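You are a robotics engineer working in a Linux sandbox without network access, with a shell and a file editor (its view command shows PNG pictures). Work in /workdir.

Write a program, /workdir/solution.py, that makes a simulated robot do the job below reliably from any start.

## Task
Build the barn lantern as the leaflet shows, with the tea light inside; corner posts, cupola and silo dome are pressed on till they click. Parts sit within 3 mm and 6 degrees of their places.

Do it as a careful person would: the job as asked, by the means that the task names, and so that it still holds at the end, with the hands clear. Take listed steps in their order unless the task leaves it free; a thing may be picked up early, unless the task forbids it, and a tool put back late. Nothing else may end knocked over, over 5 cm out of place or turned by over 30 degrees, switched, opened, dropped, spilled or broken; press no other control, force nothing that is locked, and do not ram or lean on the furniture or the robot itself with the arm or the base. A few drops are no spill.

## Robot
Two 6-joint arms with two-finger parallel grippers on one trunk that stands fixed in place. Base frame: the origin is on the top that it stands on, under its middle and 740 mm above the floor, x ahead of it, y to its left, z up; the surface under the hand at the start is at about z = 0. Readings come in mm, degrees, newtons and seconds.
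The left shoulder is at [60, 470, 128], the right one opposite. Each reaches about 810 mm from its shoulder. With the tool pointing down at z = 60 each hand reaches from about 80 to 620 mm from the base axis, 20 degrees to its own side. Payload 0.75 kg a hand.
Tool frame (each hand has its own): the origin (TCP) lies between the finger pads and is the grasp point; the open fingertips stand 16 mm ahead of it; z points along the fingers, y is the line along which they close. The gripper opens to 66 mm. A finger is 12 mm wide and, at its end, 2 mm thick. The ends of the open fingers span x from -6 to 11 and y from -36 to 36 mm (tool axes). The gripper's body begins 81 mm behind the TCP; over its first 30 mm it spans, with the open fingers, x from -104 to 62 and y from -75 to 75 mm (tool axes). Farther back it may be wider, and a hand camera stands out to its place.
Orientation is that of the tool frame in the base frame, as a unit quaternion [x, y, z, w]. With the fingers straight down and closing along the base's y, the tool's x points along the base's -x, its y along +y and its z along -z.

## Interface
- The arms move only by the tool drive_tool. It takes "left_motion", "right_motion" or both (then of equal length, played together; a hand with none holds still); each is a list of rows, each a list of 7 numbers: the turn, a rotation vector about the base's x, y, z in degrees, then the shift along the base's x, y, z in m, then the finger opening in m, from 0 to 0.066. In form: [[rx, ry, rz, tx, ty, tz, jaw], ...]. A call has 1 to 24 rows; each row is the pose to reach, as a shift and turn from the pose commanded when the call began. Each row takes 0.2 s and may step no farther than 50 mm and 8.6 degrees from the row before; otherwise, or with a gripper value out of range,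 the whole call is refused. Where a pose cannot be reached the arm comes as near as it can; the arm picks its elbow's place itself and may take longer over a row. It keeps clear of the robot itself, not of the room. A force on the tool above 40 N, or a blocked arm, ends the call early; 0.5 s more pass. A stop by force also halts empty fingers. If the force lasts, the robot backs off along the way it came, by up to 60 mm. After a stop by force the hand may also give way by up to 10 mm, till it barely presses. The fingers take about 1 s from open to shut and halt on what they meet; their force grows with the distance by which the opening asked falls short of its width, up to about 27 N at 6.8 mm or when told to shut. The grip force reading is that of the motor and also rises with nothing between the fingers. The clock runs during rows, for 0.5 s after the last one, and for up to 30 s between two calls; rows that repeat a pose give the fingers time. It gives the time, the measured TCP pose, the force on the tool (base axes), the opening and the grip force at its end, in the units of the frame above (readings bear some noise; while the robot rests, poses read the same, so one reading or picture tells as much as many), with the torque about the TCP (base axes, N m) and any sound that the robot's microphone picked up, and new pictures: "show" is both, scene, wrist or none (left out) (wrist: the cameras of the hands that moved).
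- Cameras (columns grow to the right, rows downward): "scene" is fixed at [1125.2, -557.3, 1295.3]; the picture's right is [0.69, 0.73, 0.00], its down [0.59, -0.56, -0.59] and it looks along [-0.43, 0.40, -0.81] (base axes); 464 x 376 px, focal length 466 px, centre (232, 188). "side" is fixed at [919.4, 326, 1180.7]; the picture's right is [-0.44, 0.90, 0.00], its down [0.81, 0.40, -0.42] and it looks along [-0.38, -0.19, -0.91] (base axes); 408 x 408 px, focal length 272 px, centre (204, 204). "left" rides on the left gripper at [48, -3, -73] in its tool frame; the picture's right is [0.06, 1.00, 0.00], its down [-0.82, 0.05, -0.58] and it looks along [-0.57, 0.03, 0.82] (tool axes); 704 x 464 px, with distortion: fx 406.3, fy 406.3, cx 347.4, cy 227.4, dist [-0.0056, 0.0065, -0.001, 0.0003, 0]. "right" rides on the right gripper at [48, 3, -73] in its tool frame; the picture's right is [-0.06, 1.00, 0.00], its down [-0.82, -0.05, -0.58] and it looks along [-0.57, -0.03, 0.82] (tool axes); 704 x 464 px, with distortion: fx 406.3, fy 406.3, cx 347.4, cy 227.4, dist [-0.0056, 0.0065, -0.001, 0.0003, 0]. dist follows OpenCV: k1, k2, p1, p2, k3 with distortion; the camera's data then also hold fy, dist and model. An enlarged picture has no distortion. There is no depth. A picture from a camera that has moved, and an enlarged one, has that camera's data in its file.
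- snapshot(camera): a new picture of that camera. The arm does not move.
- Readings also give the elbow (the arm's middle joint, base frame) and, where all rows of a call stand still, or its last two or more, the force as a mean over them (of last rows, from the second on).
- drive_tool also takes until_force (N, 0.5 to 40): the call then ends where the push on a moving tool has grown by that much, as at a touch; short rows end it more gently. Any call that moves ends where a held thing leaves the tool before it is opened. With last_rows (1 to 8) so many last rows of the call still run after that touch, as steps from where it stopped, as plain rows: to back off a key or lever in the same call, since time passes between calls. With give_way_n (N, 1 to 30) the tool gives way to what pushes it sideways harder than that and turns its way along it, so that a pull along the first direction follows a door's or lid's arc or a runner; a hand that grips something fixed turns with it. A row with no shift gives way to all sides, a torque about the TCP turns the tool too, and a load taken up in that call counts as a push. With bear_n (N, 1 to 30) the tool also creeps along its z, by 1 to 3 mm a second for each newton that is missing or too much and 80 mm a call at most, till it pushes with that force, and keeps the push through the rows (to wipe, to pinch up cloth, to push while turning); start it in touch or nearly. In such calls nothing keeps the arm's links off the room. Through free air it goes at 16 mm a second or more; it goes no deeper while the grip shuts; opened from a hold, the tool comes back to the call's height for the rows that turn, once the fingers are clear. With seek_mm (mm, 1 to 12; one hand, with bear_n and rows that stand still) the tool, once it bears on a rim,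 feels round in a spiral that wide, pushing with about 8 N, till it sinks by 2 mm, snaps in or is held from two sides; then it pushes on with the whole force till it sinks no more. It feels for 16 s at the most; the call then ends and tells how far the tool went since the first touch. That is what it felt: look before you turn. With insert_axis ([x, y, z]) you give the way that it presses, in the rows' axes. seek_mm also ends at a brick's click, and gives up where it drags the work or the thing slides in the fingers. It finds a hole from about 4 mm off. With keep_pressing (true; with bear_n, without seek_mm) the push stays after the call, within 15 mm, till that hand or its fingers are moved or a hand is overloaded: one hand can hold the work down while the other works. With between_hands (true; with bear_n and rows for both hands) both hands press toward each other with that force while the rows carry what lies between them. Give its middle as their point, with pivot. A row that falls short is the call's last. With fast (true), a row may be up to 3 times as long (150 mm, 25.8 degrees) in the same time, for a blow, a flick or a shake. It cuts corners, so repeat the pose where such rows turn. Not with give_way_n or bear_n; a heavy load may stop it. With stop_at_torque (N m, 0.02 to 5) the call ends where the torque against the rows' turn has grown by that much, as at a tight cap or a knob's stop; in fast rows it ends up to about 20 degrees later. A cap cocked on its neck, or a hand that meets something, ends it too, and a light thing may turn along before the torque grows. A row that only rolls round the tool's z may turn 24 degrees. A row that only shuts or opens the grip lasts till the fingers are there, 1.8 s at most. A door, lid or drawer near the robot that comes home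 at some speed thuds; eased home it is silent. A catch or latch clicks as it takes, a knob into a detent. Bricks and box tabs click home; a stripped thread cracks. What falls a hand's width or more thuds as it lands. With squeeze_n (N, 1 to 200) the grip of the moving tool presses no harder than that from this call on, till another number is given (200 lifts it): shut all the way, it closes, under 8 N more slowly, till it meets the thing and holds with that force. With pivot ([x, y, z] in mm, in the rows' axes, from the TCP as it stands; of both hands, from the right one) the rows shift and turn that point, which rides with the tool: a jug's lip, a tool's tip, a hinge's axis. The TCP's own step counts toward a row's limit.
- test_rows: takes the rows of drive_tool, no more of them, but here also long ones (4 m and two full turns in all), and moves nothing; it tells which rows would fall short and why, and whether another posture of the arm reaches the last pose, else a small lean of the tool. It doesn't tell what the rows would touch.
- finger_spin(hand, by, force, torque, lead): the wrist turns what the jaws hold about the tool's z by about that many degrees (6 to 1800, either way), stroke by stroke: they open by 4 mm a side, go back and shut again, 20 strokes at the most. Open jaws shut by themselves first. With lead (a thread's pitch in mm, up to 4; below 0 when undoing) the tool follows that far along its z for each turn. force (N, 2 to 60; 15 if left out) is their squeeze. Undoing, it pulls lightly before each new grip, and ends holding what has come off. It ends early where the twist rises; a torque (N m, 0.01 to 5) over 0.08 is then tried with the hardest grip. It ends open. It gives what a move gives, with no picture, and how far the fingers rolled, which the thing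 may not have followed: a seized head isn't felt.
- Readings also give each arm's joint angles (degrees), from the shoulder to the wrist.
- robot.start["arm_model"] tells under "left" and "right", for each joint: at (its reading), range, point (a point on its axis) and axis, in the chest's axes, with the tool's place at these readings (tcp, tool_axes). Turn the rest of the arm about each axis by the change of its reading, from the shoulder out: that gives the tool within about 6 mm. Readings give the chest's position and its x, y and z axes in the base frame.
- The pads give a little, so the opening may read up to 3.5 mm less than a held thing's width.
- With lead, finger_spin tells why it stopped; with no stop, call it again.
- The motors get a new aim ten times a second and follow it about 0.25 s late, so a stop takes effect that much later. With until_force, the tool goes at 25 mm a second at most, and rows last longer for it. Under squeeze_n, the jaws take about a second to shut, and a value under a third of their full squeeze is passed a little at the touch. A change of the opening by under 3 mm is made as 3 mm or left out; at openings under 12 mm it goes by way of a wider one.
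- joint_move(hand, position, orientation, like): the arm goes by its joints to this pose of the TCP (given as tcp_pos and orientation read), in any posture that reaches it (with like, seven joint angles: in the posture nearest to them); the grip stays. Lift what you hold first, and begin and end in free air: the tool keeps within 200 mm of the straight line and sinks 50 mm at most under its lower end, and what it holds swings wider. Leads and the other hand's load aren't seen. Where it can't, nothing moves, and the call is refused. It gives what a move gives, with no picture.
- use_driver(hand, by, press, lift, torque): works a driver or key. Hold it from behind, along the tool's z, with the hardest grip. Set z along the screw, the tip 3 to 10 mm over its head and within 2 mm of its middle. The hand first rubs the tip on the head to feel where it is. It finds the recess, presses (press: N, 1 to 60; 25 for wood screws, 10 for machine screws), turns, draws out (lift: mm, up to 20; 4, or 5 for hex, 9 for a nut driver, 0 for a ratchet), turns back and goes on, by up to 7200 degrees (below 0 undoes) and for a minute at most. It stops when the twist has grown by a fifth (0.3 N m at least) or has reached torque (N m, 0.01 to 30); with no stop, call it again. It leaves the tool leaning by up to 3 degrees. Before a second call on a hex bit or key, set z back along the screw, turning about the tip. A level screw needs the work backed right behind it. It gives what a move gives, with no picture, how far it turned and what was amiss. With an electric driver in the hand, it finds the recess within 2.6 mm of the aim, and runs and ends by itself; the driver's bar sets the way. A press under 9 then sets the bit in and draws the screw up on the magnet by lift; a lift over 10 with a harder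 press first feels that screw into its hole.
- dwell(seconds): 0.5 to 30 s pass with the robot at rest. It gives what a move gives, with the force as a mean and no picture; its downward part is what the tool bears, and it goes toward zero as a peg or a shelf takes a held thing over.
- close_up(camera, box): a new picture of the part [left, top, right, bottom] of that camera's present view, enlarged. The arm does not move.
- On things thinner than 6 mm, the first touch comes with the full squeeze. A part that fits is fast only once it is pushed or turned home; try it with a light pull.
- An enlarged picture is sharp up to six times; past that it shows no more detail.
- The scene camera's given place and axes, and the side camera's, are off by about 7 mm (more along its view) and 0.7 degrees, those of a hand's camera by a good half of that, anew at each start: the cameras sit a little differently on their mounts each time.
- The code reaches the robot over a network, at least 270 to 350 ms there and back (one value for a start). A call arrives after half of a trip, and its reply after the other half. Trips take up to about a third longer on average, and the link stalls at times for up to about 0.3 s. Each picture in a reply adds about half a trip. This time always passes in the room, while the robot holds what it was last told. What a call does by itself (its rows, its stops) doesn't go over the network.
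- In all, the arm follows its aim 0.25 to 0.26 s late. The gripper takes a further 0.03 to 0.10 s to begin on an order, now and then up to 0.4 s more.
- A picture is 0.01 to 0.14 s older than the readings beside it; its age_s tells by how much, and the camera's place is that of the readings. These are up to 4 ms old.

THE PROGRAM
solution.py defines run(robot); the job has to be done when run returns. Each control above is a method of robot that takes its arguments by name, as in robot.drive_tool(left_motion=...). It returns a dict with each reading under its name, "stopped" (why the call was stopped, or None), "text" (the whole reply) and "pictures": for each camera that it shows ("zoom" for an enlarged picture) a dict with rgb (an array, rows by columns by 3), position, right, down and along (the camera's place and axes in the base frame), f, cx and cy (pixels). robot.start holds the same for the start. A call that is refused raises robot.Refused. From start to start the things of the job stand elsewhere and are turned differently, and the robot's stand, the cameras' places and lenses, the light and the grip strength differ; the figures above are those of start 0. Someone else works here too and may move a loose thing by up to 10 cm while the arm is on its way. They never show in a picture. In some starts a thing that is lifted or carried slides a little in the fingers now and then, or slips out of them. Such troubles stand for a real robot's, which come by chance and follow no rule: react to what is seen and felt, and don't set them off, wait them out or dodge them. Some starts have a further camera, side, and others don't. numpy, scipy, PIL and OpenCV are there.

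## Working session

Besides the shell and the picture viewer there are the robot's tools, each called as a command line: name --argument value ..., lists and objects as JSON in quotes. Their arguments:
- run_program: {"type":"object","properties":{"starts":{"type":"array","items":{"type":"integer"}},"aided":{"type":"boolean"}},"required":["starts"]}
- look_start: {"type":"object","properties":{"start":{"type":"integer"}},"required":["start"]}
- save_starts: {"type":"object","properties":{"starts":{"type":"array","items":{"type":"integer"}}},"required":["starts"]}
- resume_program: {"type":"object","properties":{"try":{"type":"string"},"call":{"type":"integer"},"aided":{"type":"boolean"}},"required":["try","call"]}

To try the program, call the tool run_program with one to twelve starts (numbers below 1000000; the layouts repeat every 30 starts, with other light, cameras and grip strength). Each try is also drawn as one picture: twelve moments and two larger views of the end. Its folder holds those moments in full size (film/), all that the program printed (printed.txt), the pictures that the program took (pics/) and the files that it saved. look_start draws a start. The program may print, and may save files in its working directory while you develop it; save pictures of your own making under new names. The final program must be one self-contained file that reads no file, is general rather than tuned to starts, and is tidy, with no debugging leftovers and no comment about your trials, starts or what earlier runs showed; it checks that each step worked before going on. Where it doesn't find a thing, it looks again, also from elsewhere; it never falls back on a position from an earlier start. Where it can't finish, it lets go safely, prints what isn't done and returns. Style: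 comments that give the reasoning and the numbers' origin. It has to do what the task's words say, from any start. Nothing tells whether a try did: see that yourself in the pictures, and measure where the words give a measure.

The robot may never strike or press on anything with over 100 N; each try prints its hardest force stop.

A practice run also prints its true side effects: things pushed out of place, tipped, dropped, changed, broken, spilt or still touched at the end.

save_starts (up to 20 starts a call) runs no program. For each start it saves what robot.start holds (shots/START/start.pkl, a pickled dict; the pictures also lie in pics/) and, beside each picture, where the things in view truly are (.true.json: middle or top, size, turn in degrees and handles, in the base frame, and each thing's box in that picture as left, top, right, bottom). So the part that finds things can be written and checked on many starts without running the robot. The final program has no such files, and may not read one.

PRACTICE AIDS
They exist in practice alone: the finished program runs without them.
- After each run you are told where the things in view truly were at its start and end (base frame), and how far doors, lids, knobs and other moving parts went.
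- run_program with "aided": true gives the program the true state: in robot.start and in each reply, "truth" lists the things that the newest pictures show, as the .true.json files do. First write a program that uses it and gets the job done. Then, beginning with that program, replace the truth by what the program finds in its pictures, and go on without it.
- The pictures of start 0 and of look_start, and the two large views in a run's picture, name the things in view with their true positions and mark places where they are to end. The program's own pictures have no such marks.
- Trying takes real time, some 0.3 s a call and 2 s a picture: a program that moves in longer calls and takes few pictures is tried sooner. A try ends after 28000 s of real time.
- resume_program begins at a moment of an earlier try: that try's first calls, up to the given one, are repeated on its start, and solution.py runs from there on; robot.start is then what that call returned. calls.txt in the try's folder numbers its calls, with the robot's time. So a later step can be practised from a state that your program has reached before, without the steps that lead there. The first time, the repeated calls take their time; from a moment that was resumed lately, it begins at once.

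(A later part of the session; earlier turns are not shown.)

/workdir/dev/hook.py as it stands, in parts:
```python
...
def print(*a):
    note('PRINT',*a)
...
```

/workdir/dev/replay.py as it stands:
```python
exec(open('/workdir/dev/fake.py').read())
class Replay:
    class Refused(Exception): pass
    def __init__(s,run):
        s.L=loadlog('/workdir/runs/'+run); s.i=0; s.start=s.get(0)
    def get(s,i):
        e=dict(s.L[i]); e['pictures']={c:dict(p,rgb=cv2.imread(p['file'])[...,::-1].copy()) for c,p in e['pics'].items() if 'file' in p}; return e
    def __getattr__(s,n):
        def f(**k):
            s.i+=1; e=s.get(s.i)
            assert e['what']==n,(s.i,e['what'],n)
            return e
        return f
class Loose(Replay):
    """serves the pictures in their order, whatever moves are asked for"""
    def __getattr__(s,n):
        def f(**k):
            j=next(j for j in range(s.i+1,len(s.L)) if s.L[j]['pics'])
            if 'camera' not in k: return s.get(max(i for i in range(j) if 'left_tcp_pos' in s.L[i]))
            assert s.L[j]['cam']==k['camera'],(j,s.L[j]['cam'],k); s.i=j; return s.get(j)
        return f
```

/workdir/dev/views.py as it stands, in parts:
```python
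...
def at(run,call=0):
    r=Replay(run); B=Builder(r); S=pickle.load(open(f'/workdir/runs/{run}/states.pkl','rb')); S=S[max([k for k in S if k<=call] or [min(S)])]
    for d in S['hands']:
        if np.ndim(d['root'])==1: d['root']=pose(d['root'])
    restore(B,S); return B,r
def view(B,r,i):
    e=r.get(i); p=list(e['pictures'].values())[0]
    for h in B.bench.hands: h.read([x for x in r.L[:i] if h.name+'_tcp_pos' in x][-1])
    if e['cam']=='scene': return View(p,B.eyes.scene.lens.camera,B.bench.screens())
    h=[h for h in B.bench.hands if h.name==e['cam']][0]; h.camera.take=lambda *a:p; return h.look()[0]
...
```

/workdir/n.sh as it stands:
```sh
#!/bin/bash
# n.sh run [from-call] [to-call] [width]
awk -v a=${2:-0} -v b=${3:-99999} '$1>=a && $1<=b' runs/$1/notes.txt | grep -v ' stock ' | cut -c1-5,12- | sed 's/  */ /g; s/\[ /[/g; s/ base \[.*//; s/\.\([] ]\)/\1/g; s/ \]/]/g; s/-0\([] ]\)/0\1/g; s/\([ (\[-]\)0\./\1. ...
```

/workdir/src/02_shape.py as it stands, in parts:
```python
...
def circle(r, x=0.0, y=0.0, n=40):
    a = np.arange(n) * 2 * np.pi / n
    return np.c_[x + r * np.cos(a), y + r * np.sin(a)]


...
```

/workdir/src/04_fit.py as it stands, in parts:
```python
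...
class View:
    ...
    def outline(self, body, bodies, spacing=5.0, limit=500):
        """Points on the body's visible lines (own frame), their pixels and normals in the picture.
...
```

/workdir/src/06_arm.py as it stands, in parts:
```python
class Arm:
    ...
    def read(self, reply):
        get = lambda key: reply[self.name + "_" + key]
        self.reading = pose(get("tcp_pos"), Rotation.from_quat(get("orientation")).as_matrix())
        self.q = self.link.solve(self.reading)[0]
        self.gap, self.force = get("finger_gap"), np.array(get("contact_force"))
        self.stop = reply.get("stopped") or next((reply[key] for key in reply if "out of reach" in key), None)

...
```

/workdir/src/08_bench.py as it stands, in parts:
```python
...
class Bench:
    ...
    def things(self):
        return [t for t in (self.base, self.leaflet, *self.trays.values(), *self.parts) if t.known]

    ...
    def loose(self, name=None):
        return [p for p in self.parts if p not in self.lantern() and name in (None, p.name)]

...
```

run_program --starts '[4,6,13,14,16,19]' --aided true

```text
start 4: the program ran to its end; ended at 2442 s after 1323 calls; force stops 0; side effects: none; picture: runs/022_start4/film.png
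truly, at the start (base frame, mm): barn yard base middle [544.0, -41.0, 7.0], turned -114.0 degrees; led tea light middle [543.0, -283.0, 27.0], turned -9.0 degrees; barn side wall middle [467.0, -253.0, 40.0], turned 96.0 degrees; barn side wall middle [530.0, 171.0, 40.0], turned 84.0 degrees; barn door wall middle [442.0, -384.0, 60.0], turned 96.0 degrees; barn rear wall middle [505.0, 302.0, 60.0], turned 84.0 degrees; barn roof middle [369.0, -256.0, 43.0], turned -92.0 degrees; fish weather vane middle [353.0, 109.0, 15.0], turned 162.0 degrees; barn silo middle [427.0, 376.0, 58.0], turned -105.0 degrees; picket fence middle [455.0, 175.0, 28.0], turned 84.0 degrees; barn corner post middle [555.0, -404.0, 45.0], turned 96.0 degrees; barn corner post middle [618.0, 322.0, 45.0], turned 84.0 degrees; barn corner post middle [548.0, -350.0, 45.0], turned 96.0 degrees; barn corner post middle [612.0, 267.0, 45.0], turned 84.0 degrees; barn cupola middle [362.0, 207.0, 22.0], turned 116.0 degrees; silo dome middle [629.0, 185.0, 20.0], turned -93.0 degrees
truly, at the end (base frame, mm): barn yard base middle [371.0, -67.0, 7.0], turned 81.0 degrees; led tea light middle [366.0, -94.0, 24.0], turned -103.0 degrees; barn side wall middle [373.0, -52.0, 47.0], turned 171.0 degrees; barn side wall middle [360.0, -135.0, 47.0], turned 171.0 degrees; barn door wall middle [412.0, -101.0, 67.0], turned -99.0 degrees; barn rear wall middle [321.0, -87.0, 67.0], turned -99.0 degrees; barn roof middle [366.0, -94.0, 107.0], turned -99.0 degrees; fish weather vane middle [366.0, -93.0, 173.0], turned 81.0 degrees; barn silo middle [359.0, -2.0, 55.0], turned -33.0 degrees; picket fence middle [428.0, -13.0, 25.0], turned 81.0 degrees; barn corner post middle [327.0, -46.0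, 42.0], turned 81.0 degrees; barn corner post middle [418.0, -60.0, 42.0], turned -98.0 degrees; barn corner post middle [405.0, -143.0, 42.0], turned 171.0 degrees; barn cupola middle [366.0, -94.0, 152.0], turned 81.0 degrees; silo dome middle [359.0, -2.0, 109.0], turned -158.0 degrees; barn lantern parts board middle [439.0, -322.0, 10.0], turned 96.0 degrees
seats 15 setbacks 0
cpu 355 wall 3213

start 6: the program ran to its end; ended at 2301 s after 1323 calls; force stops 0; side effects: none; picture: runs/022_start6/film.png
truly, at the start (base frame, mm): barn yard base middle [470.0, -111.0, 7.0], turned -169.0 degrees; led tea light middle [413.0, -416.0, 27.0], turned -69.0 degrees; barn side wall middle [411.0, -321.0, 40.0], turned 87.0 degrees; barn side wall middle [543.0, 93.0, 40.0], turned 75.0 degrees; barn door wall middle [365.0, -446.0, 60.0], turned 87.0 degrees; barn rear wall middle [537.0, 226.0, 60.0], turned 75.0 degrees; barn roof middle [313.0, -296.0, 43.0], turned -83.0 degrees; fish weather vane middle [336.0, 65.0, 4.0], turned 124.0 degrees; barn silo middle [448.0, 222.0, 58.0], turned -110.0 degrees; picket fence middle [470.0, 107.0, 28.0], turned 75.0 degrees; barn corner post middle [474.0, -484.0, 45.0], turned 87.0 degrees; barn corner post middle [652.0, 229.0, 45.0], turned 75.0 degrees; barn corner post middle [476.0, -429.0, 45.0], turned 87.0 degrees; barn corner post middle [638.0, 176.0, 45.0], turned 75.0 degrees; barn cupola middle [347.0, 171.0, 14.0], turned 20.0 degrees; silo dome middle [646.0, 20.0, 18.0], turned -123.0 degrees
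truly, at the end (base frame, mm): barn yard base middle [351.0, -89.0, 7.0], turned 74.0 degrees; led tea light middle [344.0, -115.0, 24.0], turned 6.0 degrees; barn side wall middle [331.0, -156.0, 47.0], turned 164.0 degrees; barn side wall middle [355.0, -76.0, 47.0], turned 163.0 degrees; barn door wall middle [388.0, -129.0, 67.0], turned 74.0 degrees; barn rear wall middle [299.0, -103.0, 67.0], turned 74.0 degrees; barn roof middle [343.0, -116.0, 107.0], turned -107.0 degrees; fish weather vane middle [343.0, -116.0, 173.0], turned 73.0 degrees; barn silo middle [348.0, -24.0, 55.0], turned 60.0 degrees; picket fence middle [415.0, -44.0, 25.0], turned 74.0 degrees; barn corner post middle [375.0, -169.0, 42.0], turned 163.0 degrees; barn corner post middle [399.0, -89.0, 42.0], turned -15.0 degrees; barn corner post middle [287.0, -143.0, 42.0], turned 164.0 degrees; barn corner post middle [311.0, -63.0, 42.0], turned -16.0 degrees; barn cupola middle [343.0, -116.0, 152.0], turned -42.0 degrees; silo dome middle [348.0, -24.0, 109.0], turned 129.0 degrees
seats 15 setbacks 1
cpu 253 wall 2978

start 13: the program ran to its end; ended at 2700 s after 1497 calls; force stops 0; side effects: none; picture: runs/022_start13/film.png
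truly, at the start (base frame, mm): barn yard base middle [569.0, 92.0, 7.0], turned 174.0 degrees; led tea light middle [475.0, -77.0, 23.0], turned 6.0 degrees; barn side wall middle [576.0, -137.0, 40.0], turned 100.0 degrees; barn side wall middle [535.0, 272.0, 40.0], turned 95.0 degrees; barn door wall middle [560.0, -269.0, 60.0], turned 100.0 degrees; barn rear wall middle [484.0, 395.0, 60.0], turned 95.0 degrees; barn roof middle [469.0, -177.0, 43.0], turned 100.0 degrees; fish weather vane middle [287.0, 348.0, 15.0], turned 70.0 degrees; barn silo middle [387.0, 363.0, 58.0], turned -96.0 degrees; picket fence middle [460.0, 261.0, 28.0], turned 95.0 degrees; barn corner post middle [674.0, -282.0, 45.0], turned 100.0 degrees; barn corner post middle [591.0, 437.0, 45.0], turned 95.0 degrees; barn corner post middle [664.0, -228.0, 45.0], turned 100.0 degrees; barn corner post middle [596.0, 383.0, 45.0], turned 95.0 degrees; barn cupola middle [351.0, 225.0, 14.0], turned 98.0 degrees; silo dome middle [652.0, 330.0, 17.0], turned 120.0 degrees
truly, at the end (base frame, mm): barn yard base middle [398.0, 4.0, 7.0], turned 98.0 degrees; led tea light middle [401.0, -24.0, 24.0], turned 56.0 degrees; barn side wall middle [409.0, -65.0, 47.0], turned 8.0 degrees; barn side wall middle [397.0, 18.0, 47.0], turned -172.0 degrees; barn door wall middle [448.0, -17.0, 67.0], turned 98.0 degrees; barn rear wall middle [357.0, -30.0, 67.0], turned -82.0 degrees; barn roof middle [402.0, -23.0, 107.0], turned 98.0 degrees; fish weather vane middle [401.0, -23.0, 173.0], turned 98.0 degrees; barn silo middle [367.0, 63.0, 55.0], turned -33.0 degrees; picket fence middle [437.0, 72.0, 25.0], turned -82.0 degrees; barn corner post middle [363.0, -72.0, 42.0], turned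 -171.0 degrees; barn corner post middle [442.0, 25.0, 42.0], turned 98.0 degrees; barn corner post middle [454.0, -58.0, 42.0], turned -172.0 degrees; barn corner post middle [351.0, 11.0, 42.0], turned 98.0 degrees; barn cupola middle [402.0, -23.0, 152.0], turned 81.0 degrees; silo dome middle [367.0, 63.0, 109.0], turned 75.0 degrees
seats 15 setbacks 4
cpu 227 wall 3311

start 14: the program ran to its end; ended at 2243 s after 1235 calls; force stops 0; side effects: none; picture: runs/022_start14/film.png
truly, at the start (base frame, mm): barn yard base middle [559.0, -57.0, 7.0], turned -164.0 degrees; led tea light middle [584.0, -231.0, 27.0], turned -4.0 degrees; barn side wall middle [488.0, -265.0, 40.0], turned 84.0 degrees; barn side wall middle [579.0, 142.0, 40.0], turned 84.0 degrees; barn door wall middle [436.0, -388.0, 60.0], turned 84.0 degrees; barn rear wall middle [553.0, 273.0, 60.0], turned 84.0 degrees; barn roof middle [334.0, -384.0, 43.0], turned -134.0 degrees; fish weather vane middle [432.0, 97.0, 23.0], turned -3.0 degrees; barn silo middle [490.0, 331.0, 58.0], turned -177.0 degrees; picket fence middle [504.0, 145.0, 28.0], turned 84.0 degrees; barn corner post middle [542.0, -431.0, 45.0], turned 84.0 degrees; barn corner post middle [666.0, 294.0, 45.0], turned 84.0 degrees; barn corner post middle [547.0, -377.0, 45.0], turned 84.0 degrees; barn corner post middle [660.0, 239.0, 45.0], turned 84.0 degrees; barn cupola middle [350.0, 250.0, 14.0], turned -62.0 degrees; silo dome middle [647.0, 164.0, 20.0], turned 63.0 degrees
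truly, at the end (base frame, mm): barn yard base middle [432.0, -43.0, 7.0], turned 90.0 degrees; led tea light middle [433.0, -71.0, 24.0], turned 151.0 degrees; barn side wall middle [432.0, -29.0, 47.0], turned 0.0 degrees; barn side wall middle [433.0, -113.0, 47.0], turned 0.0 degrees; barn door wall middle [478.0, -72.0, 67.0], turned 90.0 degrees; barn rear wall middle [386.0, -71.0, 67.0], turned 90.0 degrees; barn roof middle [431.0, -72.0, 107.0], turned 90.0 degrees; fish weather vane middle [431.0, -72.0, 173.0], turned 90.0 degrees; barn silo middle [411.0, 18.0, 55.0], turned 97.0 degrees; picket fence middle [480.0, 18.0, 25.0], turned 90.0 degrees; barn corner post middle [386.0, -29.0, 42.0], turned 180.0 degrees; barn corner post middle [478.0, -113.0, 42.0], turned 180.0 degrees; barn corner post middle [478.0, -29.0, 42.0], turned 0.0 degrees; barn corner post middle [386.0, -113.0, 42.0], turned 180.0 degrees; barn cupola middle [431.0, -72.0, 152.0], turned 110.0 degrees; silo dome middle [411.0, 18.0, 109.0], turned 83.0 degrees
seats 15 setbacks 0
cpu 302 wall 2920

start 16: the program ran to its end; ended at 2382 s after 1290 calls; force stops 0; side effects: none; picture: runs/022_start16/film.png
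truly, at the start (base frame, mm): barn yard base middle [582.0, 93.0, 7.0], turned -82.0 degrees; led tea light middle [567.0, -204.0, 27.0], turned -106.0 degrees; barn side wall middle [541.0, -113.0, 40.0], turned 100.0 degrees; barn side wall middle [527.0, 288.0, 40.0], turned 94.0 degrees; barn door wall middle [524.0, -245.0, 60.0], turned 100.0 degrees; barn rear wall middle [479.0, 412.0, 60.0], turned 94.0 degrees; barn roof middle [441.0, -231.0, 43.0], turned 4.0 degrees; fish weather vane middle [310.0, 376.0, 4.0], turned -95.0 degrees; barn silo middle [441.0, 548.0, 21.0], turned 2.0 degrees; picket fence middle [453.0, 278.0, 28.0], turned 94.0 degrees; barn corner post middle [638.0, -259.0, 45.0], turned 100.0 degrees; barn corner post middle [587.0, 452.0, 45.0], turned 94.0 degrees; barn corner post middle [628.0, -204.0, 45.0], turned 100.0 degrees; barn corner post middle [591.0, 397.0, 45.0], turned 94.0 degrees; barn cupola middle [393.0, 307.0, 22.0], turned -107.0 degrees; silo dome middle [624.0, 332.0, 20.0], turned -143.0 degrees
truly, at the end (base frame, mm): barn yard base middle [419.0, 58.0, 7.0], turned 75.0 degrees; led tea light middle [413.0, 31.0, 24.0], turned -45.0 degrees; barn side wall middle [402.0, -10.0, 47.0], turned -15.0 degrees; barn side wall middle [423.0, 71.0, 47.0], turned -15.0 degrees; barn door wall middle [457.0, 19.0, 67.0], turned 75.0 degrees; barn rear wall middle [368.0, 42.0, 67.0], turned -104.0 degrees; barn roof middle [411.0, 31.0, 107.0], turned 75.0 degrees; fish weather vane middle [411.0, 32.0, 173.0], turned 76.0 degrees; barn silo middle [414.0, 124.0, 55.0], turned 178.0 degrees; picket fence middle [482.0, 106.0, 25.0], turned 76.0 degrees; barn corner post middle [446.0, -21.0, 42.0],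 turned 166.0 degrees; barn corner post middle [467.0, 60.0, 42.0], turned 167.0 degrees; barn corner post middle [357.0, 2.0, 42.0], turned 165.0 degrees; barn corner post middle [378.0, 83.0, 42.0], turned 76.0 degrees; barn cupola middle [411.0, 31.0, 152.0], turned 92.0 degrees; silo dome middle [414.0, 124.0, 109.0], turned 165.0 degrees
seats 15 setbacks 1
cpu 308 wall 3086

start 19: the program ran to its end; ended at 2125 s after 1207 calls; force stops 0; side effects: none; picture: runs/022_start19/film.png
truly, at the start (base frame, mm): barn yard base middle [560.0, 88.0, 7.0], turned -13.0 degrees; led tea light middle [629.0, -149.0, 27.0], turned -90.0 degrees; barn side wall middle [564.0, -113.0, 40.0], turned 99.0 degrees; barn side wall middle [523.0, 279.0, 40.0], turned 96.0 degrees; barn door wall middle [545.0, -245.0, 60.0], turned 99.0 degrees; barn rear wall middle [469.0, 401.0, 60.0], turned 96.0 degrees; barn roof middle [451.0, -193.0, 43.0], turned 6.0 degrees; fish weather vane middle [356.0, 195.0, 23.0], turned -96.0 degrees; barn silo middle [409.0, 446.0, 58.0], turned 73.0 degrees; picket fence middle [449.0, 266.0, 28.0], turned 96.0 degrees; barn corner post middle [658.0, -260.0, 45.0], turned 99.0 degrees; barn corner post middle [574.0, 446.0, 45.0], turned 96.0 degrees; barn corner post middle [650.0, -205.0, 45.0], turned 99.0 degrees; barn corner post middle [580.0, 391.0, 45.0], turned 96.0 degrees; barn cupola middle [329.0, 246.0, 14.0], turned -118.0 degrees; silo dome middle [581.0, 312.0, 20.0], turned 76.0 degrees
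truly, at the end (base frame, mm): barn yard base middle [399.0, 40.0, 7.0], turned 93.0 degrees; led tea light middle [400.0, 12.0, 24.0], turned -7.0 degrees; barn side wall middle [402.0, -30.0, 47.0], turned 2.0 degrees; barn side wall middle [398.0, 54.0, 47.0], turned 2.0 degrees; barn door wall middle [446.0, 14.0, 67.0], turned 93.0 degrees; barn rear wall middle [354.0, 9.0, 67.0], turned 93.0 degrees; barn roof middle [400.0, 11.0, 107.0], turned 93.0 degrees; fish weather vane middle [400.0, 12.0, 173.0], turned 93.0 degrees; barn silo middle [374.0, 100.0, 55.0], turned -11.0 degrees; picket fence middle [444.0, 103.0, 25.0], turned -87.0 degrees; barn corner post middle [356.0, -32.0, 42.0], turned -177.0 degrees; barn corner post middle [444.0, 56.0, 42.0], turned 92.0 degrees; barn corner post middle [448.0, -28.0, 42.0], turned -178.0 degrees; barn corner post middle [352.0, 52.0, 42.0], turned 93.0 degrees; barn cupola middle [400.0, 11.0, 152.0], turned 104.0 degrees; silo dome middle [374.0, 100.0, 109.0], turned 79.0 degrees
seats 15 setbacks 0
cpu 231 wall 2763
```

```bash
cd /workdir; mkdir -p tmp/src022 && cp src/* tmp/src022/; for r in runs/022_*; do echo == $r; grep -E "PRINT|TRAY|STOP|SEEK|EXC|FAILED|PRESS" $r/notes.txt | cut -c1-200; done
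```

```text
== runs/022_start13
 422  850.1 PRINT Setback: the post is no longer where it was.
 425  856.2 SEEK post
 456  916.0 PRINT Setback: the post is no longer where it was.
 459  922.0 SEEK post
 489  984.4 PRINT Setback: the post is no longer where it was.
 492  990.6 SEEK post
 577 1122.7 PRESS post
1068 1962.0 PRESS cupola
1277 2327.2   gauge dome FAILED ag 0.22 v4 t7 chg [0. 0. 0. 0. 0. 0.] err [-30.3  25.    3. ] tilt 5/0
1277 2327.2 PRINT Setback: the dome is no longer where it was.
1280 2333.8 SEEK dome
1356 2458.2 PRESS dome
== runs/022_start14
 427  856.0 PRESS post
1131 2059.3 PRESS dome
== runs/022_start16
 148  362.1 PRINT Setback: the left hand finds no free way.
 310  684.2 PRESS post
 454  930.0 PRESS post
== runs/022_start19
 916 1623.3 PRESS cupola
== runs/022_start4
 377  791.9 PRESS post
 495 1009.7 PRESS post
1217 2232.9 PRESS dome
== runs/022_start6
 245  521.0 PRESS post
 393  760.0 PRESS post
 472  870.3 PRESS post
 907 1546.3 PRESS cupola
1163 2010.7   gauge dome FAILED ag 0.62 v4 t6 chg [-0.  0.  0.  0.  0.  0.] err [-4.1 -0.7 -5.1] tilt 6/17
1163 2010.7 PRINT Setback: the dome is no longer where it was.
1166 2017.3 SEEK dome
1184 2058.2   gauge dome FAILED ag 0.54 v4 t6 chg [-0. -0.  0.  0.  0.  0.] err [ -5.4   1.7 -11.8] tilt 176/17
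```

View /workdir/runs/022_start4/film.png

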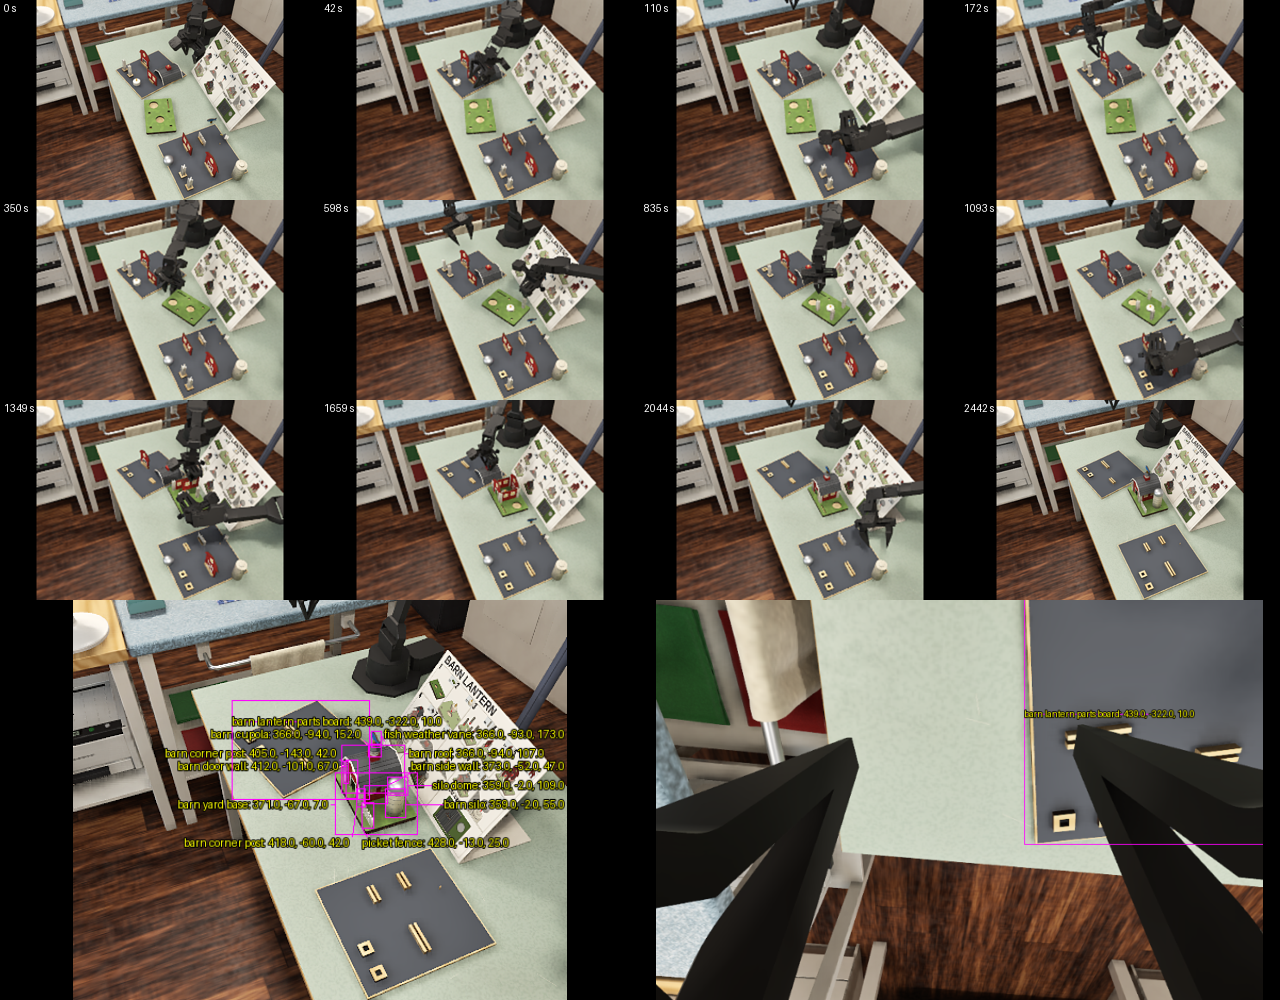

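```bash
cd /workdir && ./n.sh 022_start13 405 530 200; echo; ./n.sh 022_start16 100 200 200; echo; ./n.sh 022_start6 1150 1215 200
```

```text
 405 DONE post clicked
 405 STEP post 1
 418 gauge post ag .97 v4 t2 chg [-.4 .3 -.3 .2 0 0] err [13.4 -13 -.9] tilt 0/0
 418 CARRY post left cost .00 slant 0 from [608 370 44] to [355 4 42] 
 422 PRINT Setback: the post is no longer where it was.
 423 STEP post 1
 425 SEEK post
 437 locate post .89 [608 370 44] err [13.3 -13.1 -.5] tilt 1/0
 444 gauge post ag .97 v4 t2 chg [.1 .3 -.4 .9 .6 -.2] err [13.4 -12.8 -1] tilt 0/0
 451 gauge post ag .97 v4 t2 chg [.1 0 .3 0 0 0] err [13.5 -12.7 -.7] tilt 0/0
 451 CARRY post left cost .00 slant 0 from [609 370 44] to [355 4 42] 
 456 PRINT Setback: the post is no longer where it was.
 457 STEP post 1
 459 SEEK post
 471 locate post .89 [608 370 45] err [13.3 -13 -.4] tilt 1/0
 478 gauge post ag .77 v4 t5 chg [0 .4 -.3 .5 .4 .1] err [13.4 -12.7 -.8] tilt 0/0
 485 gauge post ag .97 v4 t2 chg [0 -.3 -.2 0 0 .1] err [13.4 -13 -.9] tilt 0/0
 485 CARRY post left cost .00 slant 0 from [608 370 44] to [355 4 42] 
 489 PRINT Setback: the post is no longer where it was.
 490 STEP post 1
 492 SEEK post
 504 locate post .92 [608 370 44] err [13.4 -13.1 -.5] tilt 0/0
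 511 gauge post ag .97 v4 t2 chg [.3 .1 -.3 .3 .1 .2] err [13.7 -12.9 -.8] tilt 0/0
 518 gauge post ag .97 v4 t2 chg [0 -.1 .1 0 0 .1] err [13.7 -13.1 -.7] tilt 0/0
 518 CARRY post left cost .00 slant 0 from [609 370 44] to [355 4 42] 
 527 picked post gap 13.30 off [.5 2.1 -.2]

 100 locate roof .93 [441 -231 43] err [0 -.1 -.3] tilt 0/0
 100 locate silo .92 [441 546 20] err [-.5 -1.5 -.8] tilt 89/90
 100 locate vane .87 [310 376 4] err [-.5 -.5 .1] tilt 100/99
 100 locate tea light .95 [567 -204 27] err [.2 .1 -.2] tilt 1/0
 100 locate dome .88 [623 330 19] err [-1.5 -2.2 -.9] tilt 14/0
 100 locate cupola .76 [389 305 22] err [-3.6 -1.8 .5] tilt 75/77
 106 gauge cupola ag .91 v4 t7 chg [3.5 1.9 -.4 -1.4 1.5 -.5] err [-.2 .1 .2] tilt 77/77
 106 STEP tea light 1
 114 base at [581 92 7] -82 chg [-.2 .2 0 0 0 -.1] err [-.5 -.6 .1] tilt 0/0
 125 picked base gap 47.80 off [-.7 2 -.5]
 138 base at [480 77 7] 0 chg [.7 -3 -.4 0 0 -6.8] err [-.6 -.9 .1] tilt 0/0
 146 base at [481 77 7] 0 chg [.1 0 0 0 0 0] err [-.4 -.9 .1] tilt 0/0
 148 PRINT Setback: the left hand finds no free way.
 150 STEP tea light 1
 160 base at [481 77 7] 0 chg [0 .2 0 0 0 0] err [-.5 -.7 .1] tilt 0/0
 170 picked base gap 48.10 off [-.1 -.4 .2]
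 183 base at [418 58 7] 75 chg [0 .3 .6 -.3 -.2 0] err [-.6 -.1 .1] tilt 0/0
 191 gauge tea light ag .94 v4 t2 chg [-.3 -.5 .5 -.2 .9 -.1] err [-.1 -.4 .2] tilt 0/0
 191 CARRY tea light right cost 2.01 slant 10 from [567 -204 27] to [411 31 25] 
 200 picked tea light gap 7.60 off [.7 1.6 1.6]

1151 gauge silo ag .94 v4 t2 chg [0 .4 .1 .1 .1 .6] err [-4 .6 -.4] tilt 0/0 seat [-.2 0 -1.3 .2 -.3 0]
1151 DONE silo [-.2 0 -1.3 .2 -.3 0]
1151 STEP dome 1
1163 gauge dome FAILED ag .62 v4 t6 chg [0 0 0 0 0 0] err [-4.1 -.7 -5.1] tilt 6/17
1163 PRINT Setback: the dome is no longer where it was.
1164 STEP dome 1
1166 SEEK dome
1176 locate dome .89 [641 23 6] err [-5.4 1.7 -11.8] tilt 176/17
1184 gauge dome FAILED ag .54 v4 t6 chg [0 0 0 0 0 0] err [-5.4 1.7 -11.8] tilt 176/17
1184 locate dome .92 [643 22 18] err [-3.2 1.3 -.1] tilt 15/17
1191 gauge dome ag .90 v4 t7 chg [-.3 -.2 0 -3.6 2.7 -22.4] err [-3.3 1.1 -.1] tilt 17/17
1198 gauge dome ag .96 v4 t2 chg [0 .1 .2 -.5 .2 -1.5] err [-3.3 1.2 .1] tilt 17/17
1198 CARRY dome left cost 4.88 slant 60 from [643 22 18] to [344 -24 109] 
1205 picked dome gap 44.00 off [-.4 0 .2]
```

```bash
cd /workdir && cat src/04_fit.py; cat dev/views.py
```

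```text
# ----------------------------------------------------------------------------
# Vision: poses are fitted so that the shapes' lines lie on the pictures' edges
# ----------------------------------------------------------------------------

class Frame:
    """A pose in its parent's frame. With a shape it is a body that can be seen and touched."""

    def __init__(self, local, parent=None, shape=None, grow=-0.15):
        self.local, self.parent, self.shape = local, parent, shape
        self.grow = grow  # how much larger it counts, where it hides things or is to be kept clear of

    @property
    def world(self):
        return self.local if self.parent is None else self.parent.world @ self.local

    def put(self, world, parent=None):
        self.parent = parent
        self.local = world if parent is None else inv(parent.world) @ world

    def chain(self):
        return [self] + (self.parent.chain() if self.parent else [])

    @property
    def middle(self):
        return apply(self.world, self.shape.middle)


def camera_pose(picture):
    axes = np.c_[picture["right"], picture["down"], picture["along"]]
    return pose(picture["position"], Rotation.from_matrix(axes).as_matrix())


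def unhidden(points, eyes, bodies, own=None):
    """Which points have none of these bodies between them and their eye."""
    eyes, free = np.broadcast_to(eyes, points.shape), np.ones(len(points), bool)
    for body in dict.fromkeys(bodies):
        back, grow = inv(body.world), -0.15 if body is own else body.grow
        free[free] = ~body.shape.hides(apply(back, points[free]), apply(back, eyes[free]), grow)
    return free


class View:
    """A picture, the frame of its camera, and the robot's pieces that stood in the way."""
    BINS = 8

    def __init__(self, picture, camera, screens=()):
        self.picture, self.camera, self.screens = picture, camera, list(screens)
        self.rgb = np.asarray(picture["rgb"])
        self.f = np.array([picture["f"], picture.get("fy", picture["f"])], float)
        self.centre = np.array([picture["cx"], picture["cy"]]) - 0.5  # array index of the axis
        self.dist = np.array(picture["dist"], float) if picture.get("dist") is not None else None
        self.size = np.array(self.rgb.shape[1::-1])
        self.smooth = cv2.GaussianBlur(self.rgb.astype(np.float32), (0, 0), 0.8)
        self.maps = {}

    @property
    def eye(self):
        return self.camera.world[:3, 3]

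    def pixels(self, P):
        """Pixels of points given in the camera's frame."""
        xy = P[..., :2] / np.maximum(P[..., 2:], 1.0)
        if self.dist is not None:
            k1, k2, p1, p2, k3 = self.dist
            x, y = np.clip(xy[..., 0], -2, 2), np.clip(xy[..., 1], -2, 2)
            r2 = x * x + y * y
            xy = xy * (1 + r2 * (k1 + r2 * (k2 + r2 * k3)))[..., None] + np.stack(
                [2 * p1 * x * y + p2 * (r2 + 2 * x * x), p1 * (r2 + 2 * y * y) + 2 * p2 * x * y], -1)
        return xy * self.f + self.centre

    def project(self, points):
        return self.pixels(apply(inv(self.camera.world), points))

    def on_plane(self, pixels, z):
        """Where the rays of these pixels meet the level plane at z."""
        T = self.camera.world
        xy = (np.asarray(pixels, float).reshape(-1, 2) - self.centre) / self.f
        rays = np.c_[xy, np.ones(len(xy))] @ T[:3, :3].T
        return T[:3, 3] + rays * ((z - T[2, 3]) / np.minimum(rays[:, 2:], -0.02))

    def inside(self, uv, margin=2):
        return ((uv > margin) & (uv < self.size - 1 - margin)).all(-1)

    def scale(self, point):
        """Pixels for each millimetre at that point."""
        return self.f[0] / max(apply(inv(self.camera.world), point)[2], 20)

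    def shows(self, points, bodies):
        shown = self.inside(self.project(points), 8)
        shown[shown] = unhidden(points[shown], self.eye, [*bodies, *self.screens])
        return shown

    def outline(self, body, bodies, spacing=5.0, limit=500):
        """Points on the body's visible lines (own frame), their pixels and normals in the picture.

        With None for bodies, nothing but the body itself hides any, not even the picture's edge.
        """
        T = inv(self.camera.world) @ body.world
        L = body.shape.lines
        sight = unit(inv(T)[:3, 3] - (L[:, :3] + L[:, 3:6]) / 2)
        f1, f2 = (sight * L[:, 6:9]).sum(1), (sight * L[:, 9:12]).sum(1)
        L = L[(f1 * f2 < 0) | ((L[:, 12] > 0) & (np.maximum(f1, f2) > 0.1))]
        a, b = apply(T, L[:, :3]), apply(T, L[:, 3:6])
        length = np.linalg.norm(self.pixels(a) - self.pixels(b), axis=1) * (np.minimum(a[:, 2], b[:, 2]) > 15)
        ends = np.r_[0, np.cumsum(length)]
        s = np.arange(spacing / 2, ends[-1], max(spacing, ends[-1] / (8 * limit)))
        i = np.searchsorted(ends, s, "right") - 1
        along = L[i, 3:6] - L[i, :3]
        P = L[i, :3] + along * ((s - ends[i]) / length[i])[:, None]
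        uv = self.pixels(apply(T, P))
        keep = np.flatnonzero(self.inside(uv) | (bodies is None))
        keep = keep[::len(keep) // (2 * limit) + 1]
        hiders = [body] if bodies is None else [body, *bodies, *self.screens]
        keep = keep[unhidden(apply(body.world, P[keep]), self.eye, hiders, body)]
        P, uv = P[keep], uv[keep]
        t = unit(self.pixels(apply(T, P + 0.1 * unit(along[keep]))) - uv)
        return P, uv, t[:, ::-1] * (1, -1)

    def edges_across(self, uv, normals, reach):
        """The strongest edges on each search line: offsets in pixels, and strengths from 0 to 1."""
        steps = np.arange(-reach - 2, reach + 3, dtype=float)
        tangents = normals[:, ::-1] * (1, -1)
        profile = 0
        for side in (-1.5, 0, 1.5):
            at = ((uv + side * tangents)[:, None] + steps[:, None] * normals[:, None]).astype(np.float32)
            profile = profile + cv2.remap(self.smooth, at, None, cv2.INTER_LINEAR, borderMode=cv2.BORDER_REPLICATE) / 3
        slope = np.linalg.norm(profile[:, 2:] - profile[:, :-2], axis=2) / 2
        before, mid, after = slope[:, :-2], slope[:, 1:-1], slope[:, 2:]
        peak = (mid >= before) & (mid > after)
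        offset = steps[2:-2] + 0.5 * (before - after) / np.minimum(before - 2 * mid + after, -1e-6) * peak
        # Grain gives slopes up to about 2 grey levels a pixel; from 10 on an edge is beyond doubt.
        strength = np.clip(mid - 1.5, 0, None) * peak
        best = np.argsort(-strength, axis=1)[:, :6]
        strength = np.take_along_axis(strength, best, 1)
        return np.take_along_axis(offset, best, 1), strength / (strength + 4)

    def edge_maps(self, slack):
        """For each direction of a normal, how much of such an edge lies within slack pixels, in per cent.

        Returns the maps, and how many pixels lie between their entries.
        """
        stride = (slack + 1) // 2
        if slack not in self.maps:
            gx, gy = (cv2.Sobel(self.smooth, cv2.CV_32F, *d, scale=1 / 8) for d in ((1, 0), (0, 1)))
            xx, xy, yy = (cv2.GaussianBlur((a * b).sum(2), (0, 0), 0.7) for a, b in ((gx, gx), (gx, gy), (gy, gy)))
            maps = []
            for a in np.arange(self.BINS) * np.pi / self.BINS:
                c, s = np.float32(np.cos(a)), np.float32(np.sin(a))
                across = np.sqrt(np.abs(c * c * xx + 2 * c * s * xy + s * s * yy))
                along = np.sqrt(np.abs(s * s * xx - 2 * c * s * xy + c * c * yy))
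                g = np.clip(across - 2 * along - 0.8, 0, None)
                g = cv2.dilate(g / (g + 4), np.ones((2 * slack - 1,) * 2, np.uint8))
                # Amid clutter an edge is met by chance, so it counts for less there.
                g = cv2.GaussianBlur(g, (0, 0), 0.6 * slack) - 0.6 * cv2.blur(g, (8 * slack + 9,) * 2)
                maps.append(np.pad(np.int8(100 * g[::stride, ::stride][1:-1, 1:-1]), 1))
            self.maps[slack] = np.array(maps)
        return self.maps[slack], stride

    def tinted(self, points, hue):
        """Which points are seen within about 7 mm of a strong colour with this hue, in degrees."""
        h, s, v = cv2.split(cv2.cvtColor(self.smooth / 255, cv2.COLOR_RGB2HSV))
        mask = np.uint8((np.abs(wrap(h - hue)) < 22) & (s > 0.4) & (v > 0.12))
        mask = cv2.dilate(mask, np.ones((int(14 * self.scale(self.on_plane(self.size / 2, 0)[0])) + 1,) * 2, np.uint8))
        columns, rows = np.clip(self.project(points), 0, self.size - 1).astype(int).T
        return mask[rows, columns] > 0

    def bins(self, normals):
        return np.round(np.arctan2(normals[:, 1], normals[:, 0]) * self.BINS / np.pi).astype(int) % self.BINS


def coloured(views, points, hue, share, bodies):
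    """Which points have this hue in more than that share of the views that show them."""
    tints = np.array([view.tinted(points, hue) for view in views])
    some = tints.any(0)
    some[some] = sum(view.shows(points[some], bodies) * (tint[some] - share) for view, tint in zip(views, tints)) > 0
    return some


def scan(views, body, T, shifts, slack, bodies=None, shown=None):
    """How well the body's lines lie within slack mm of edges, at pose T plus each shift.

    Over small shifts the bodies hide the same lines; else shown tells for each view and shift whether it is in sight.
    """
    total, count = np.zeros(len(shifts)), np.full(len(shifts), 15.0 * len(views) ** 0.5)
    for view, there in zip(views, shown or np.ones((len(views), len(shifts)), bool)):
        if there.any():
            ghost = Frame(pose(shifts[there].mean(0)) @ T, None, body.shape)
            P, _, normals = view.outline(ghost, bodies, 3, 60 if shown else 150)
            maps, stride = view.edge_maps(int(np.clip(round(slack * view.scale(ghost.middle)), 1, 8)))
            C, (height, width), centre = view.camera.world, maps.shape[1:], np.float32(view.centre / stride + 0.5)
            near = np.float32(apply(inv(C) @ T, P)) + np.float32(shifts[there] @ C[:3, :3])[:, None]
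            depth = np.maximum(near[..., 2], 10) / np.float32(view.f[0] / stride)
            u = np.clip((near[..., 0] / depth + centre[0]).astype(int), 0, width - 1)
            v = np.clip((near[..., 1] / depth + centre[1]).astype(int), 0, height - 1)
            total[there] += maps.take((view.bins(normals) * height + v) * width + u).sum(1) / 100
            count[there] += len(P)
    return total / count


def fit(views, seen, free, bodies=(), slack=(3.0, 1.0)):
    """Moves the free frames until the seen bodies' lines lie on edges in all views.

    free maps each frame to how well it is known: six deviations (mm, degrees) about its own axes.
    slack gives for each round how far, in mm, a line may lie from its edge. Every point weighs all
    edges near it, ever more narrowly, so that shadows and clutter lose their pull.
    Returns for each seen body and view the number of points, and the share that lie on an edge.
    """
    column = {f: slice(6 * i, 6 * i + 6) for i, f in enumerate(free)}
    start = {f: f.local.copy() for f in free}
    # Sizes are known only to some tenths of a millimetre, so a small thing's size says little about its distance.
    swell = np.zeros(len(seen))
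    prior = 1 / np.r_[np.ravel(list(free.values())), [0.3 / body.shape.radius ** 1.15 for body in seen]] ** 2
    report = {}
    for reach_mm in slack:
        sets = []
        for view, (k, body) in itertools.product(views, enumerate(seen)):
            P, uv, normals = view.outline(body, bodies)
            report[body, view] = (0, 0.0)
            if len(P) >= 4:
                reach = int(np.clip(reach_mm * view.scale(body.middle), 3, 60))
                offsets, strengths = view.edges_across(uv, normals, reach)
                sets.append((view, k, P, normals, (uv * normals).sum(1)[:, None] + offsets, strengths, reach))
        for step in range(7):
            H = np.diag(prior)
            g = -prior * np.concatenate([untwist(inv(start[f]) @ f.local) for f in free] + [swell])
            for view, k, P, normals, edges, strengths, reach in sets:
                body, C = seen[k], view.camera.world
                W = apply(body.world, P + swell[k] * (P - body.shape.middle))
                Pc = apply(inv(C), W)
                miss = edges - (view.pixels(Pc) * normals).sum(1)[:, None]
                width = max(0.9, 0.15 * view.f[0] / Pc[0, 2], reach * 0.6 ** (step + 1))
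                like = strengths * np.exp(-0.5 * (miss / width) ** 2)
                share = like / (like.sum(1, keepdims=True) + 0.12)
                weight = share.sum(1)
                error = (share * miss).sum(1) / (weight + 1e-9)
                # Neighbouring points err alike, hence the extra 1.5 pixels.
                weight = weight / (width + 1.5) ** 2
                n = normals * view.f / Pc[:, 2:]
                pull = np.c_[n, -(n * Pc[:, :2]).sum(1) / Pc[:, 2]] @ C[:3, :3].T
                J = np.zeros((len(P), len(prior)))
                J[:, k - len(seen)] = (pull * (W - body.middle)).sum(1)
                for sign, frame in ((1, body), (-1, view.camera)):
                    for f in set(frame.chain()) & set(free):
                        F = f.world
                        J[:, column[f]] += sign * np.c_[pull @ F[:3, :3],
                                                        np.radians(np.cross(W - F[:3, 3], pull)) @ F[:3, :3]]
                H += J.T @ (J * weight[:, None])
                g += J.T @ (weight * error)
                near = np.abs(miss) < max(1.6, 0.25 * view.f[0] / Pc[0, 2])
                report[body, view] = (len(P), float(((strengths > 0.15) & near).any(1).mean()))
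            change = np.linalg.solve(H, g)
            swell += change[-len(seen):]
            for f in free:
                f.local = f.local @ twist(change[column[f]])
    return report


def tally(report, bodies):
    counts = np.array([v for (body, _), v in report.items() if body in bodies] + [(6, 0.0)])
    return counts[:, 0].sum(), counts.prod(1).sum()


def agreement(report, *bodies):
    """The share of the bodies' lines that fit found on edges; few points count for less."""
    points, hits = tally(report, bodies)
    return hits / points


def refuted(report, *bodies, below=0.45):
    """Whether enough of the bodies should have been in sight to say that they are not there."""
    points, hits = tally(report, bodies)
    return points > 60 and hits < below * points


def cameras_of(views):
    """The hands' cameras as free frames, with the play that the calibration leaves them."""
    return {view.camera.parent: (0.6, 0.6, 0.6, 0.2, 0.2, 0.2) for view in views if view.camera.parent}


def refit(views, body, T, play, bodies, slack):
    """Fits the body from pose T on, with play given in the table's axes. Returns agreement and pose."""
    pivot = Frame(pose(apply(T, body.shape.middle)))
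    ghost = Frame(inv(pivot.world) @ T, pivot, body.shape)
    cameras = {frame: frame.local for frame in cameras_of(views)}
    report = fit(views, [ghost], {pivot: play, **cameras_of(views)}, [b for b in bodies if b is not body], slack)
    for frame in cameras:  # this is only a trial
        frame.local = cameras[frame]
    return agreement(report, ghost), ghost.world


Match = collections.namedtuple("Match", "sharpness agreement pose")


def search(views, body, turns, places, play, bodies, slack, tile=130.0, tries=6):
    """Tries the body with each turn at each place, fits the likeliest and returns them, best first."""
    hints, others = [], [b for b in bodies if b is not body]
    tiles = np.floor((places[:, :2] - places[:, :2].min(0)) / tile) @ (1, 1000)
    for here in (places[tiles == t] for t in np.unique(tiles)):
        sight = {"bodies": others}
        if np.ptp(places, axis=0).max() > 45:
            sight = {"shown": [view.shows(here + apply(turns[0], body.shape.middle), others) for view in views]}
        for R in turns:
            scores = scan(views, body, R, here, slack, **sight)
            hints.append((scores.max(), pose(here[scores.argmax()]) @ R))
    matches, tried = [], []
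    for _, T in sorted(hints, key=lambda hint: -hint[0]):
        corners = apply(T, body.shape.corners)
        if len(tried) < tries and all(np.abs(corners - other).max() > 4 * slack for other in tried):
            tried.append(corners)
            share, T = refit(views, body, T, play, bodies, (2 * slack, slack, slack / 2))
            matches.append(Match(scan(views, body, T, np.zeros((1, 3)), 0, others)[0], share, T))
    return sorted(matches, key=lambda match: -match.sharpness * match.agreement)
# B,r=at(run,call): bench as at the last STEP before the call; view(B,r,i): the View of log entry i
exec(open('/workdir/dev/replay.py').read())
_h=open('/workdir/dev/hook.py').read(); exec(_h[_h.index('def restore'):_h.index('def b_fill')])
def at(run,call=0):
    r=Replay(run); B=Builder(r); S=pickle.load(open(f'/workdir/runs/{run}/states.pkl','rb')); S=S[max([k for k in S if k<=call] or [min(S)])]
    for d in S['hands']:
        if np.ndim(d['root'])==1: d['root']=pose(d['root'])
    restore(B,S); return B,r
def view(B,r,i):
    e=r.get(i); p=list(e['pictures'].values())[0]
    for h in B.bench.hands: h.read([x for x in r.L[:i] if h.name+'_tcp_pos' in x][-1])
    if e['cam']=='scene': return View(p,B.eyes.scene.lens.camera,B.bench.screens())
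    h=[h for h in B.bench.hands if h.name==e['cam']][0]; h.camera.take=lambda *a:p; return h.look()[0]
def true_of(r,name,i=99999): return [t for e in r.L[:i] for t in (e.get('truth') or []) if name in t['name']][-1]
```

```bash
cd /workdir && cat dev/replay.py | head -40; cat > tmp/a1.py <<'E'
exec(open('/workdir/dev/views.py').read())
B,r=at('022_start13',422)
for i in range(416,424): print(i,r.L[i]['what'],r.L[i]['cam'],r.L[i].get('left_joint angles'))
for i in range(518,528): print(i,r.L[i]['what'],r.L[i]['cam'],r.L[i].get('left_joint angles'))
part=min(B.bench.loose('post'),key=lambda p:np.linalg.norm(p.middle-(608,370,44)))
ims=[]
for i in [j for j in list(range(419,423))+list(range(519,524)) if r.L[j]['cam']=='left']:
    v=view(B,r,i); im=np.zeros((464,704,3),'u1'); im[:v.size[1],:v.size[0]]=v.rgb[:464,:704,::-1]
    for u in v.outline(part,B.bench.things(),4,2000)[1]: cv2.circle(im,tuple(int(a) for a in u),1,(0,255,255),-1)
    ims.append(im)
cv2.imwrite('tmp/a.png',np.vstack([np.hstack(ims[:2]),np.hstack(ims[2:4])]))
E
OMP_NUM_THREADS=1 python3 tmp/a1.py
```

```text
exec(open('/workdir/dev/fake.py').read())
class Replay:
    class Refused(Exception): pass
    def __init__(s,run):
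        s.L=loadlog('/workdir/runs/'+run); s.i=0; s.start=s.get(0)
    def get(s,i):
        e=dict(s.L[i]); e['pictures']={c:dict(p,rgb=cv2.imread(p['file'])[...,::-1].copy()) for c,p in e['pics'].items() if 'file' in p}; return e
    def __getattr__(s,n):
        def f(**k):
            s.i+=1; e=s.get(s.i)
            assert e['what']==n,(s.i,e['what'],n)
            return e
        return f
class Loose(Replay):
    """serves the pictures in their order, whatever moves are asked for"""
    def __getattr__(s,n):
        def f(**k):
            j=next(j for j in range(s.i+1,len(s.L)) if s.L[j]['pics'])
            if 'camera' not in k: return s.get(max(i for i in range(j) if 'left_tcp_pos' in s.L[i]))
            assert s.L[j]['cam']==k['camera'],(j,s.L[j]['cam'],k); s.i=j; return s.get(j)
        return f
416 drive_tool None [-15.3, 38.2, 0.0, 68.9, 48.0, 86.3, -49.7]
417 snapshot left None
418 close_up left None
419 drive_tool None [-15.3, 38.2, 0.0, 69.1, 48.1, 85.9, -49.8]
420 drive_tool None [9.5, 46.4, 0.0, 37.5, -0.2, 99.9, -78.1]
421 snapshot left None
422 close_up left None
423 drive_tool None [-10.2, -15.4, 0.0, 96.4, 0.1, 98.9, -10.2]
518 close_up left None
519 drive_tool None [-15.4, 38.1, 0.0, 69.6, 48.3, 86.2, -50.5]
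520 drive_tool None [8.7, 40.6, 0.0, 35.1, 0.0, 99.3, 100.8]
521 drive_tool None [8.7, 45.8, 0.0, 38.5, -0.2, 99.3, 100.8]
522 snapshot left None
523 close_up left None
524 drive_tool None [8.8, 44.7, 0.0, 45.3, -0.1, 93.5, 101.0]
525 drive_tool None [8.8, 45.0, 0.0, 48.8, 0.1, 90.0, 101.0]
526 drive_tool None [8.8, 45.2, 0.0, 48.6, 0.1, 90.0, 100.7]
527 drive_tool None [8.8, 45.2, 0.0, 48.4, 0.0, 90.2, 100.7]
```

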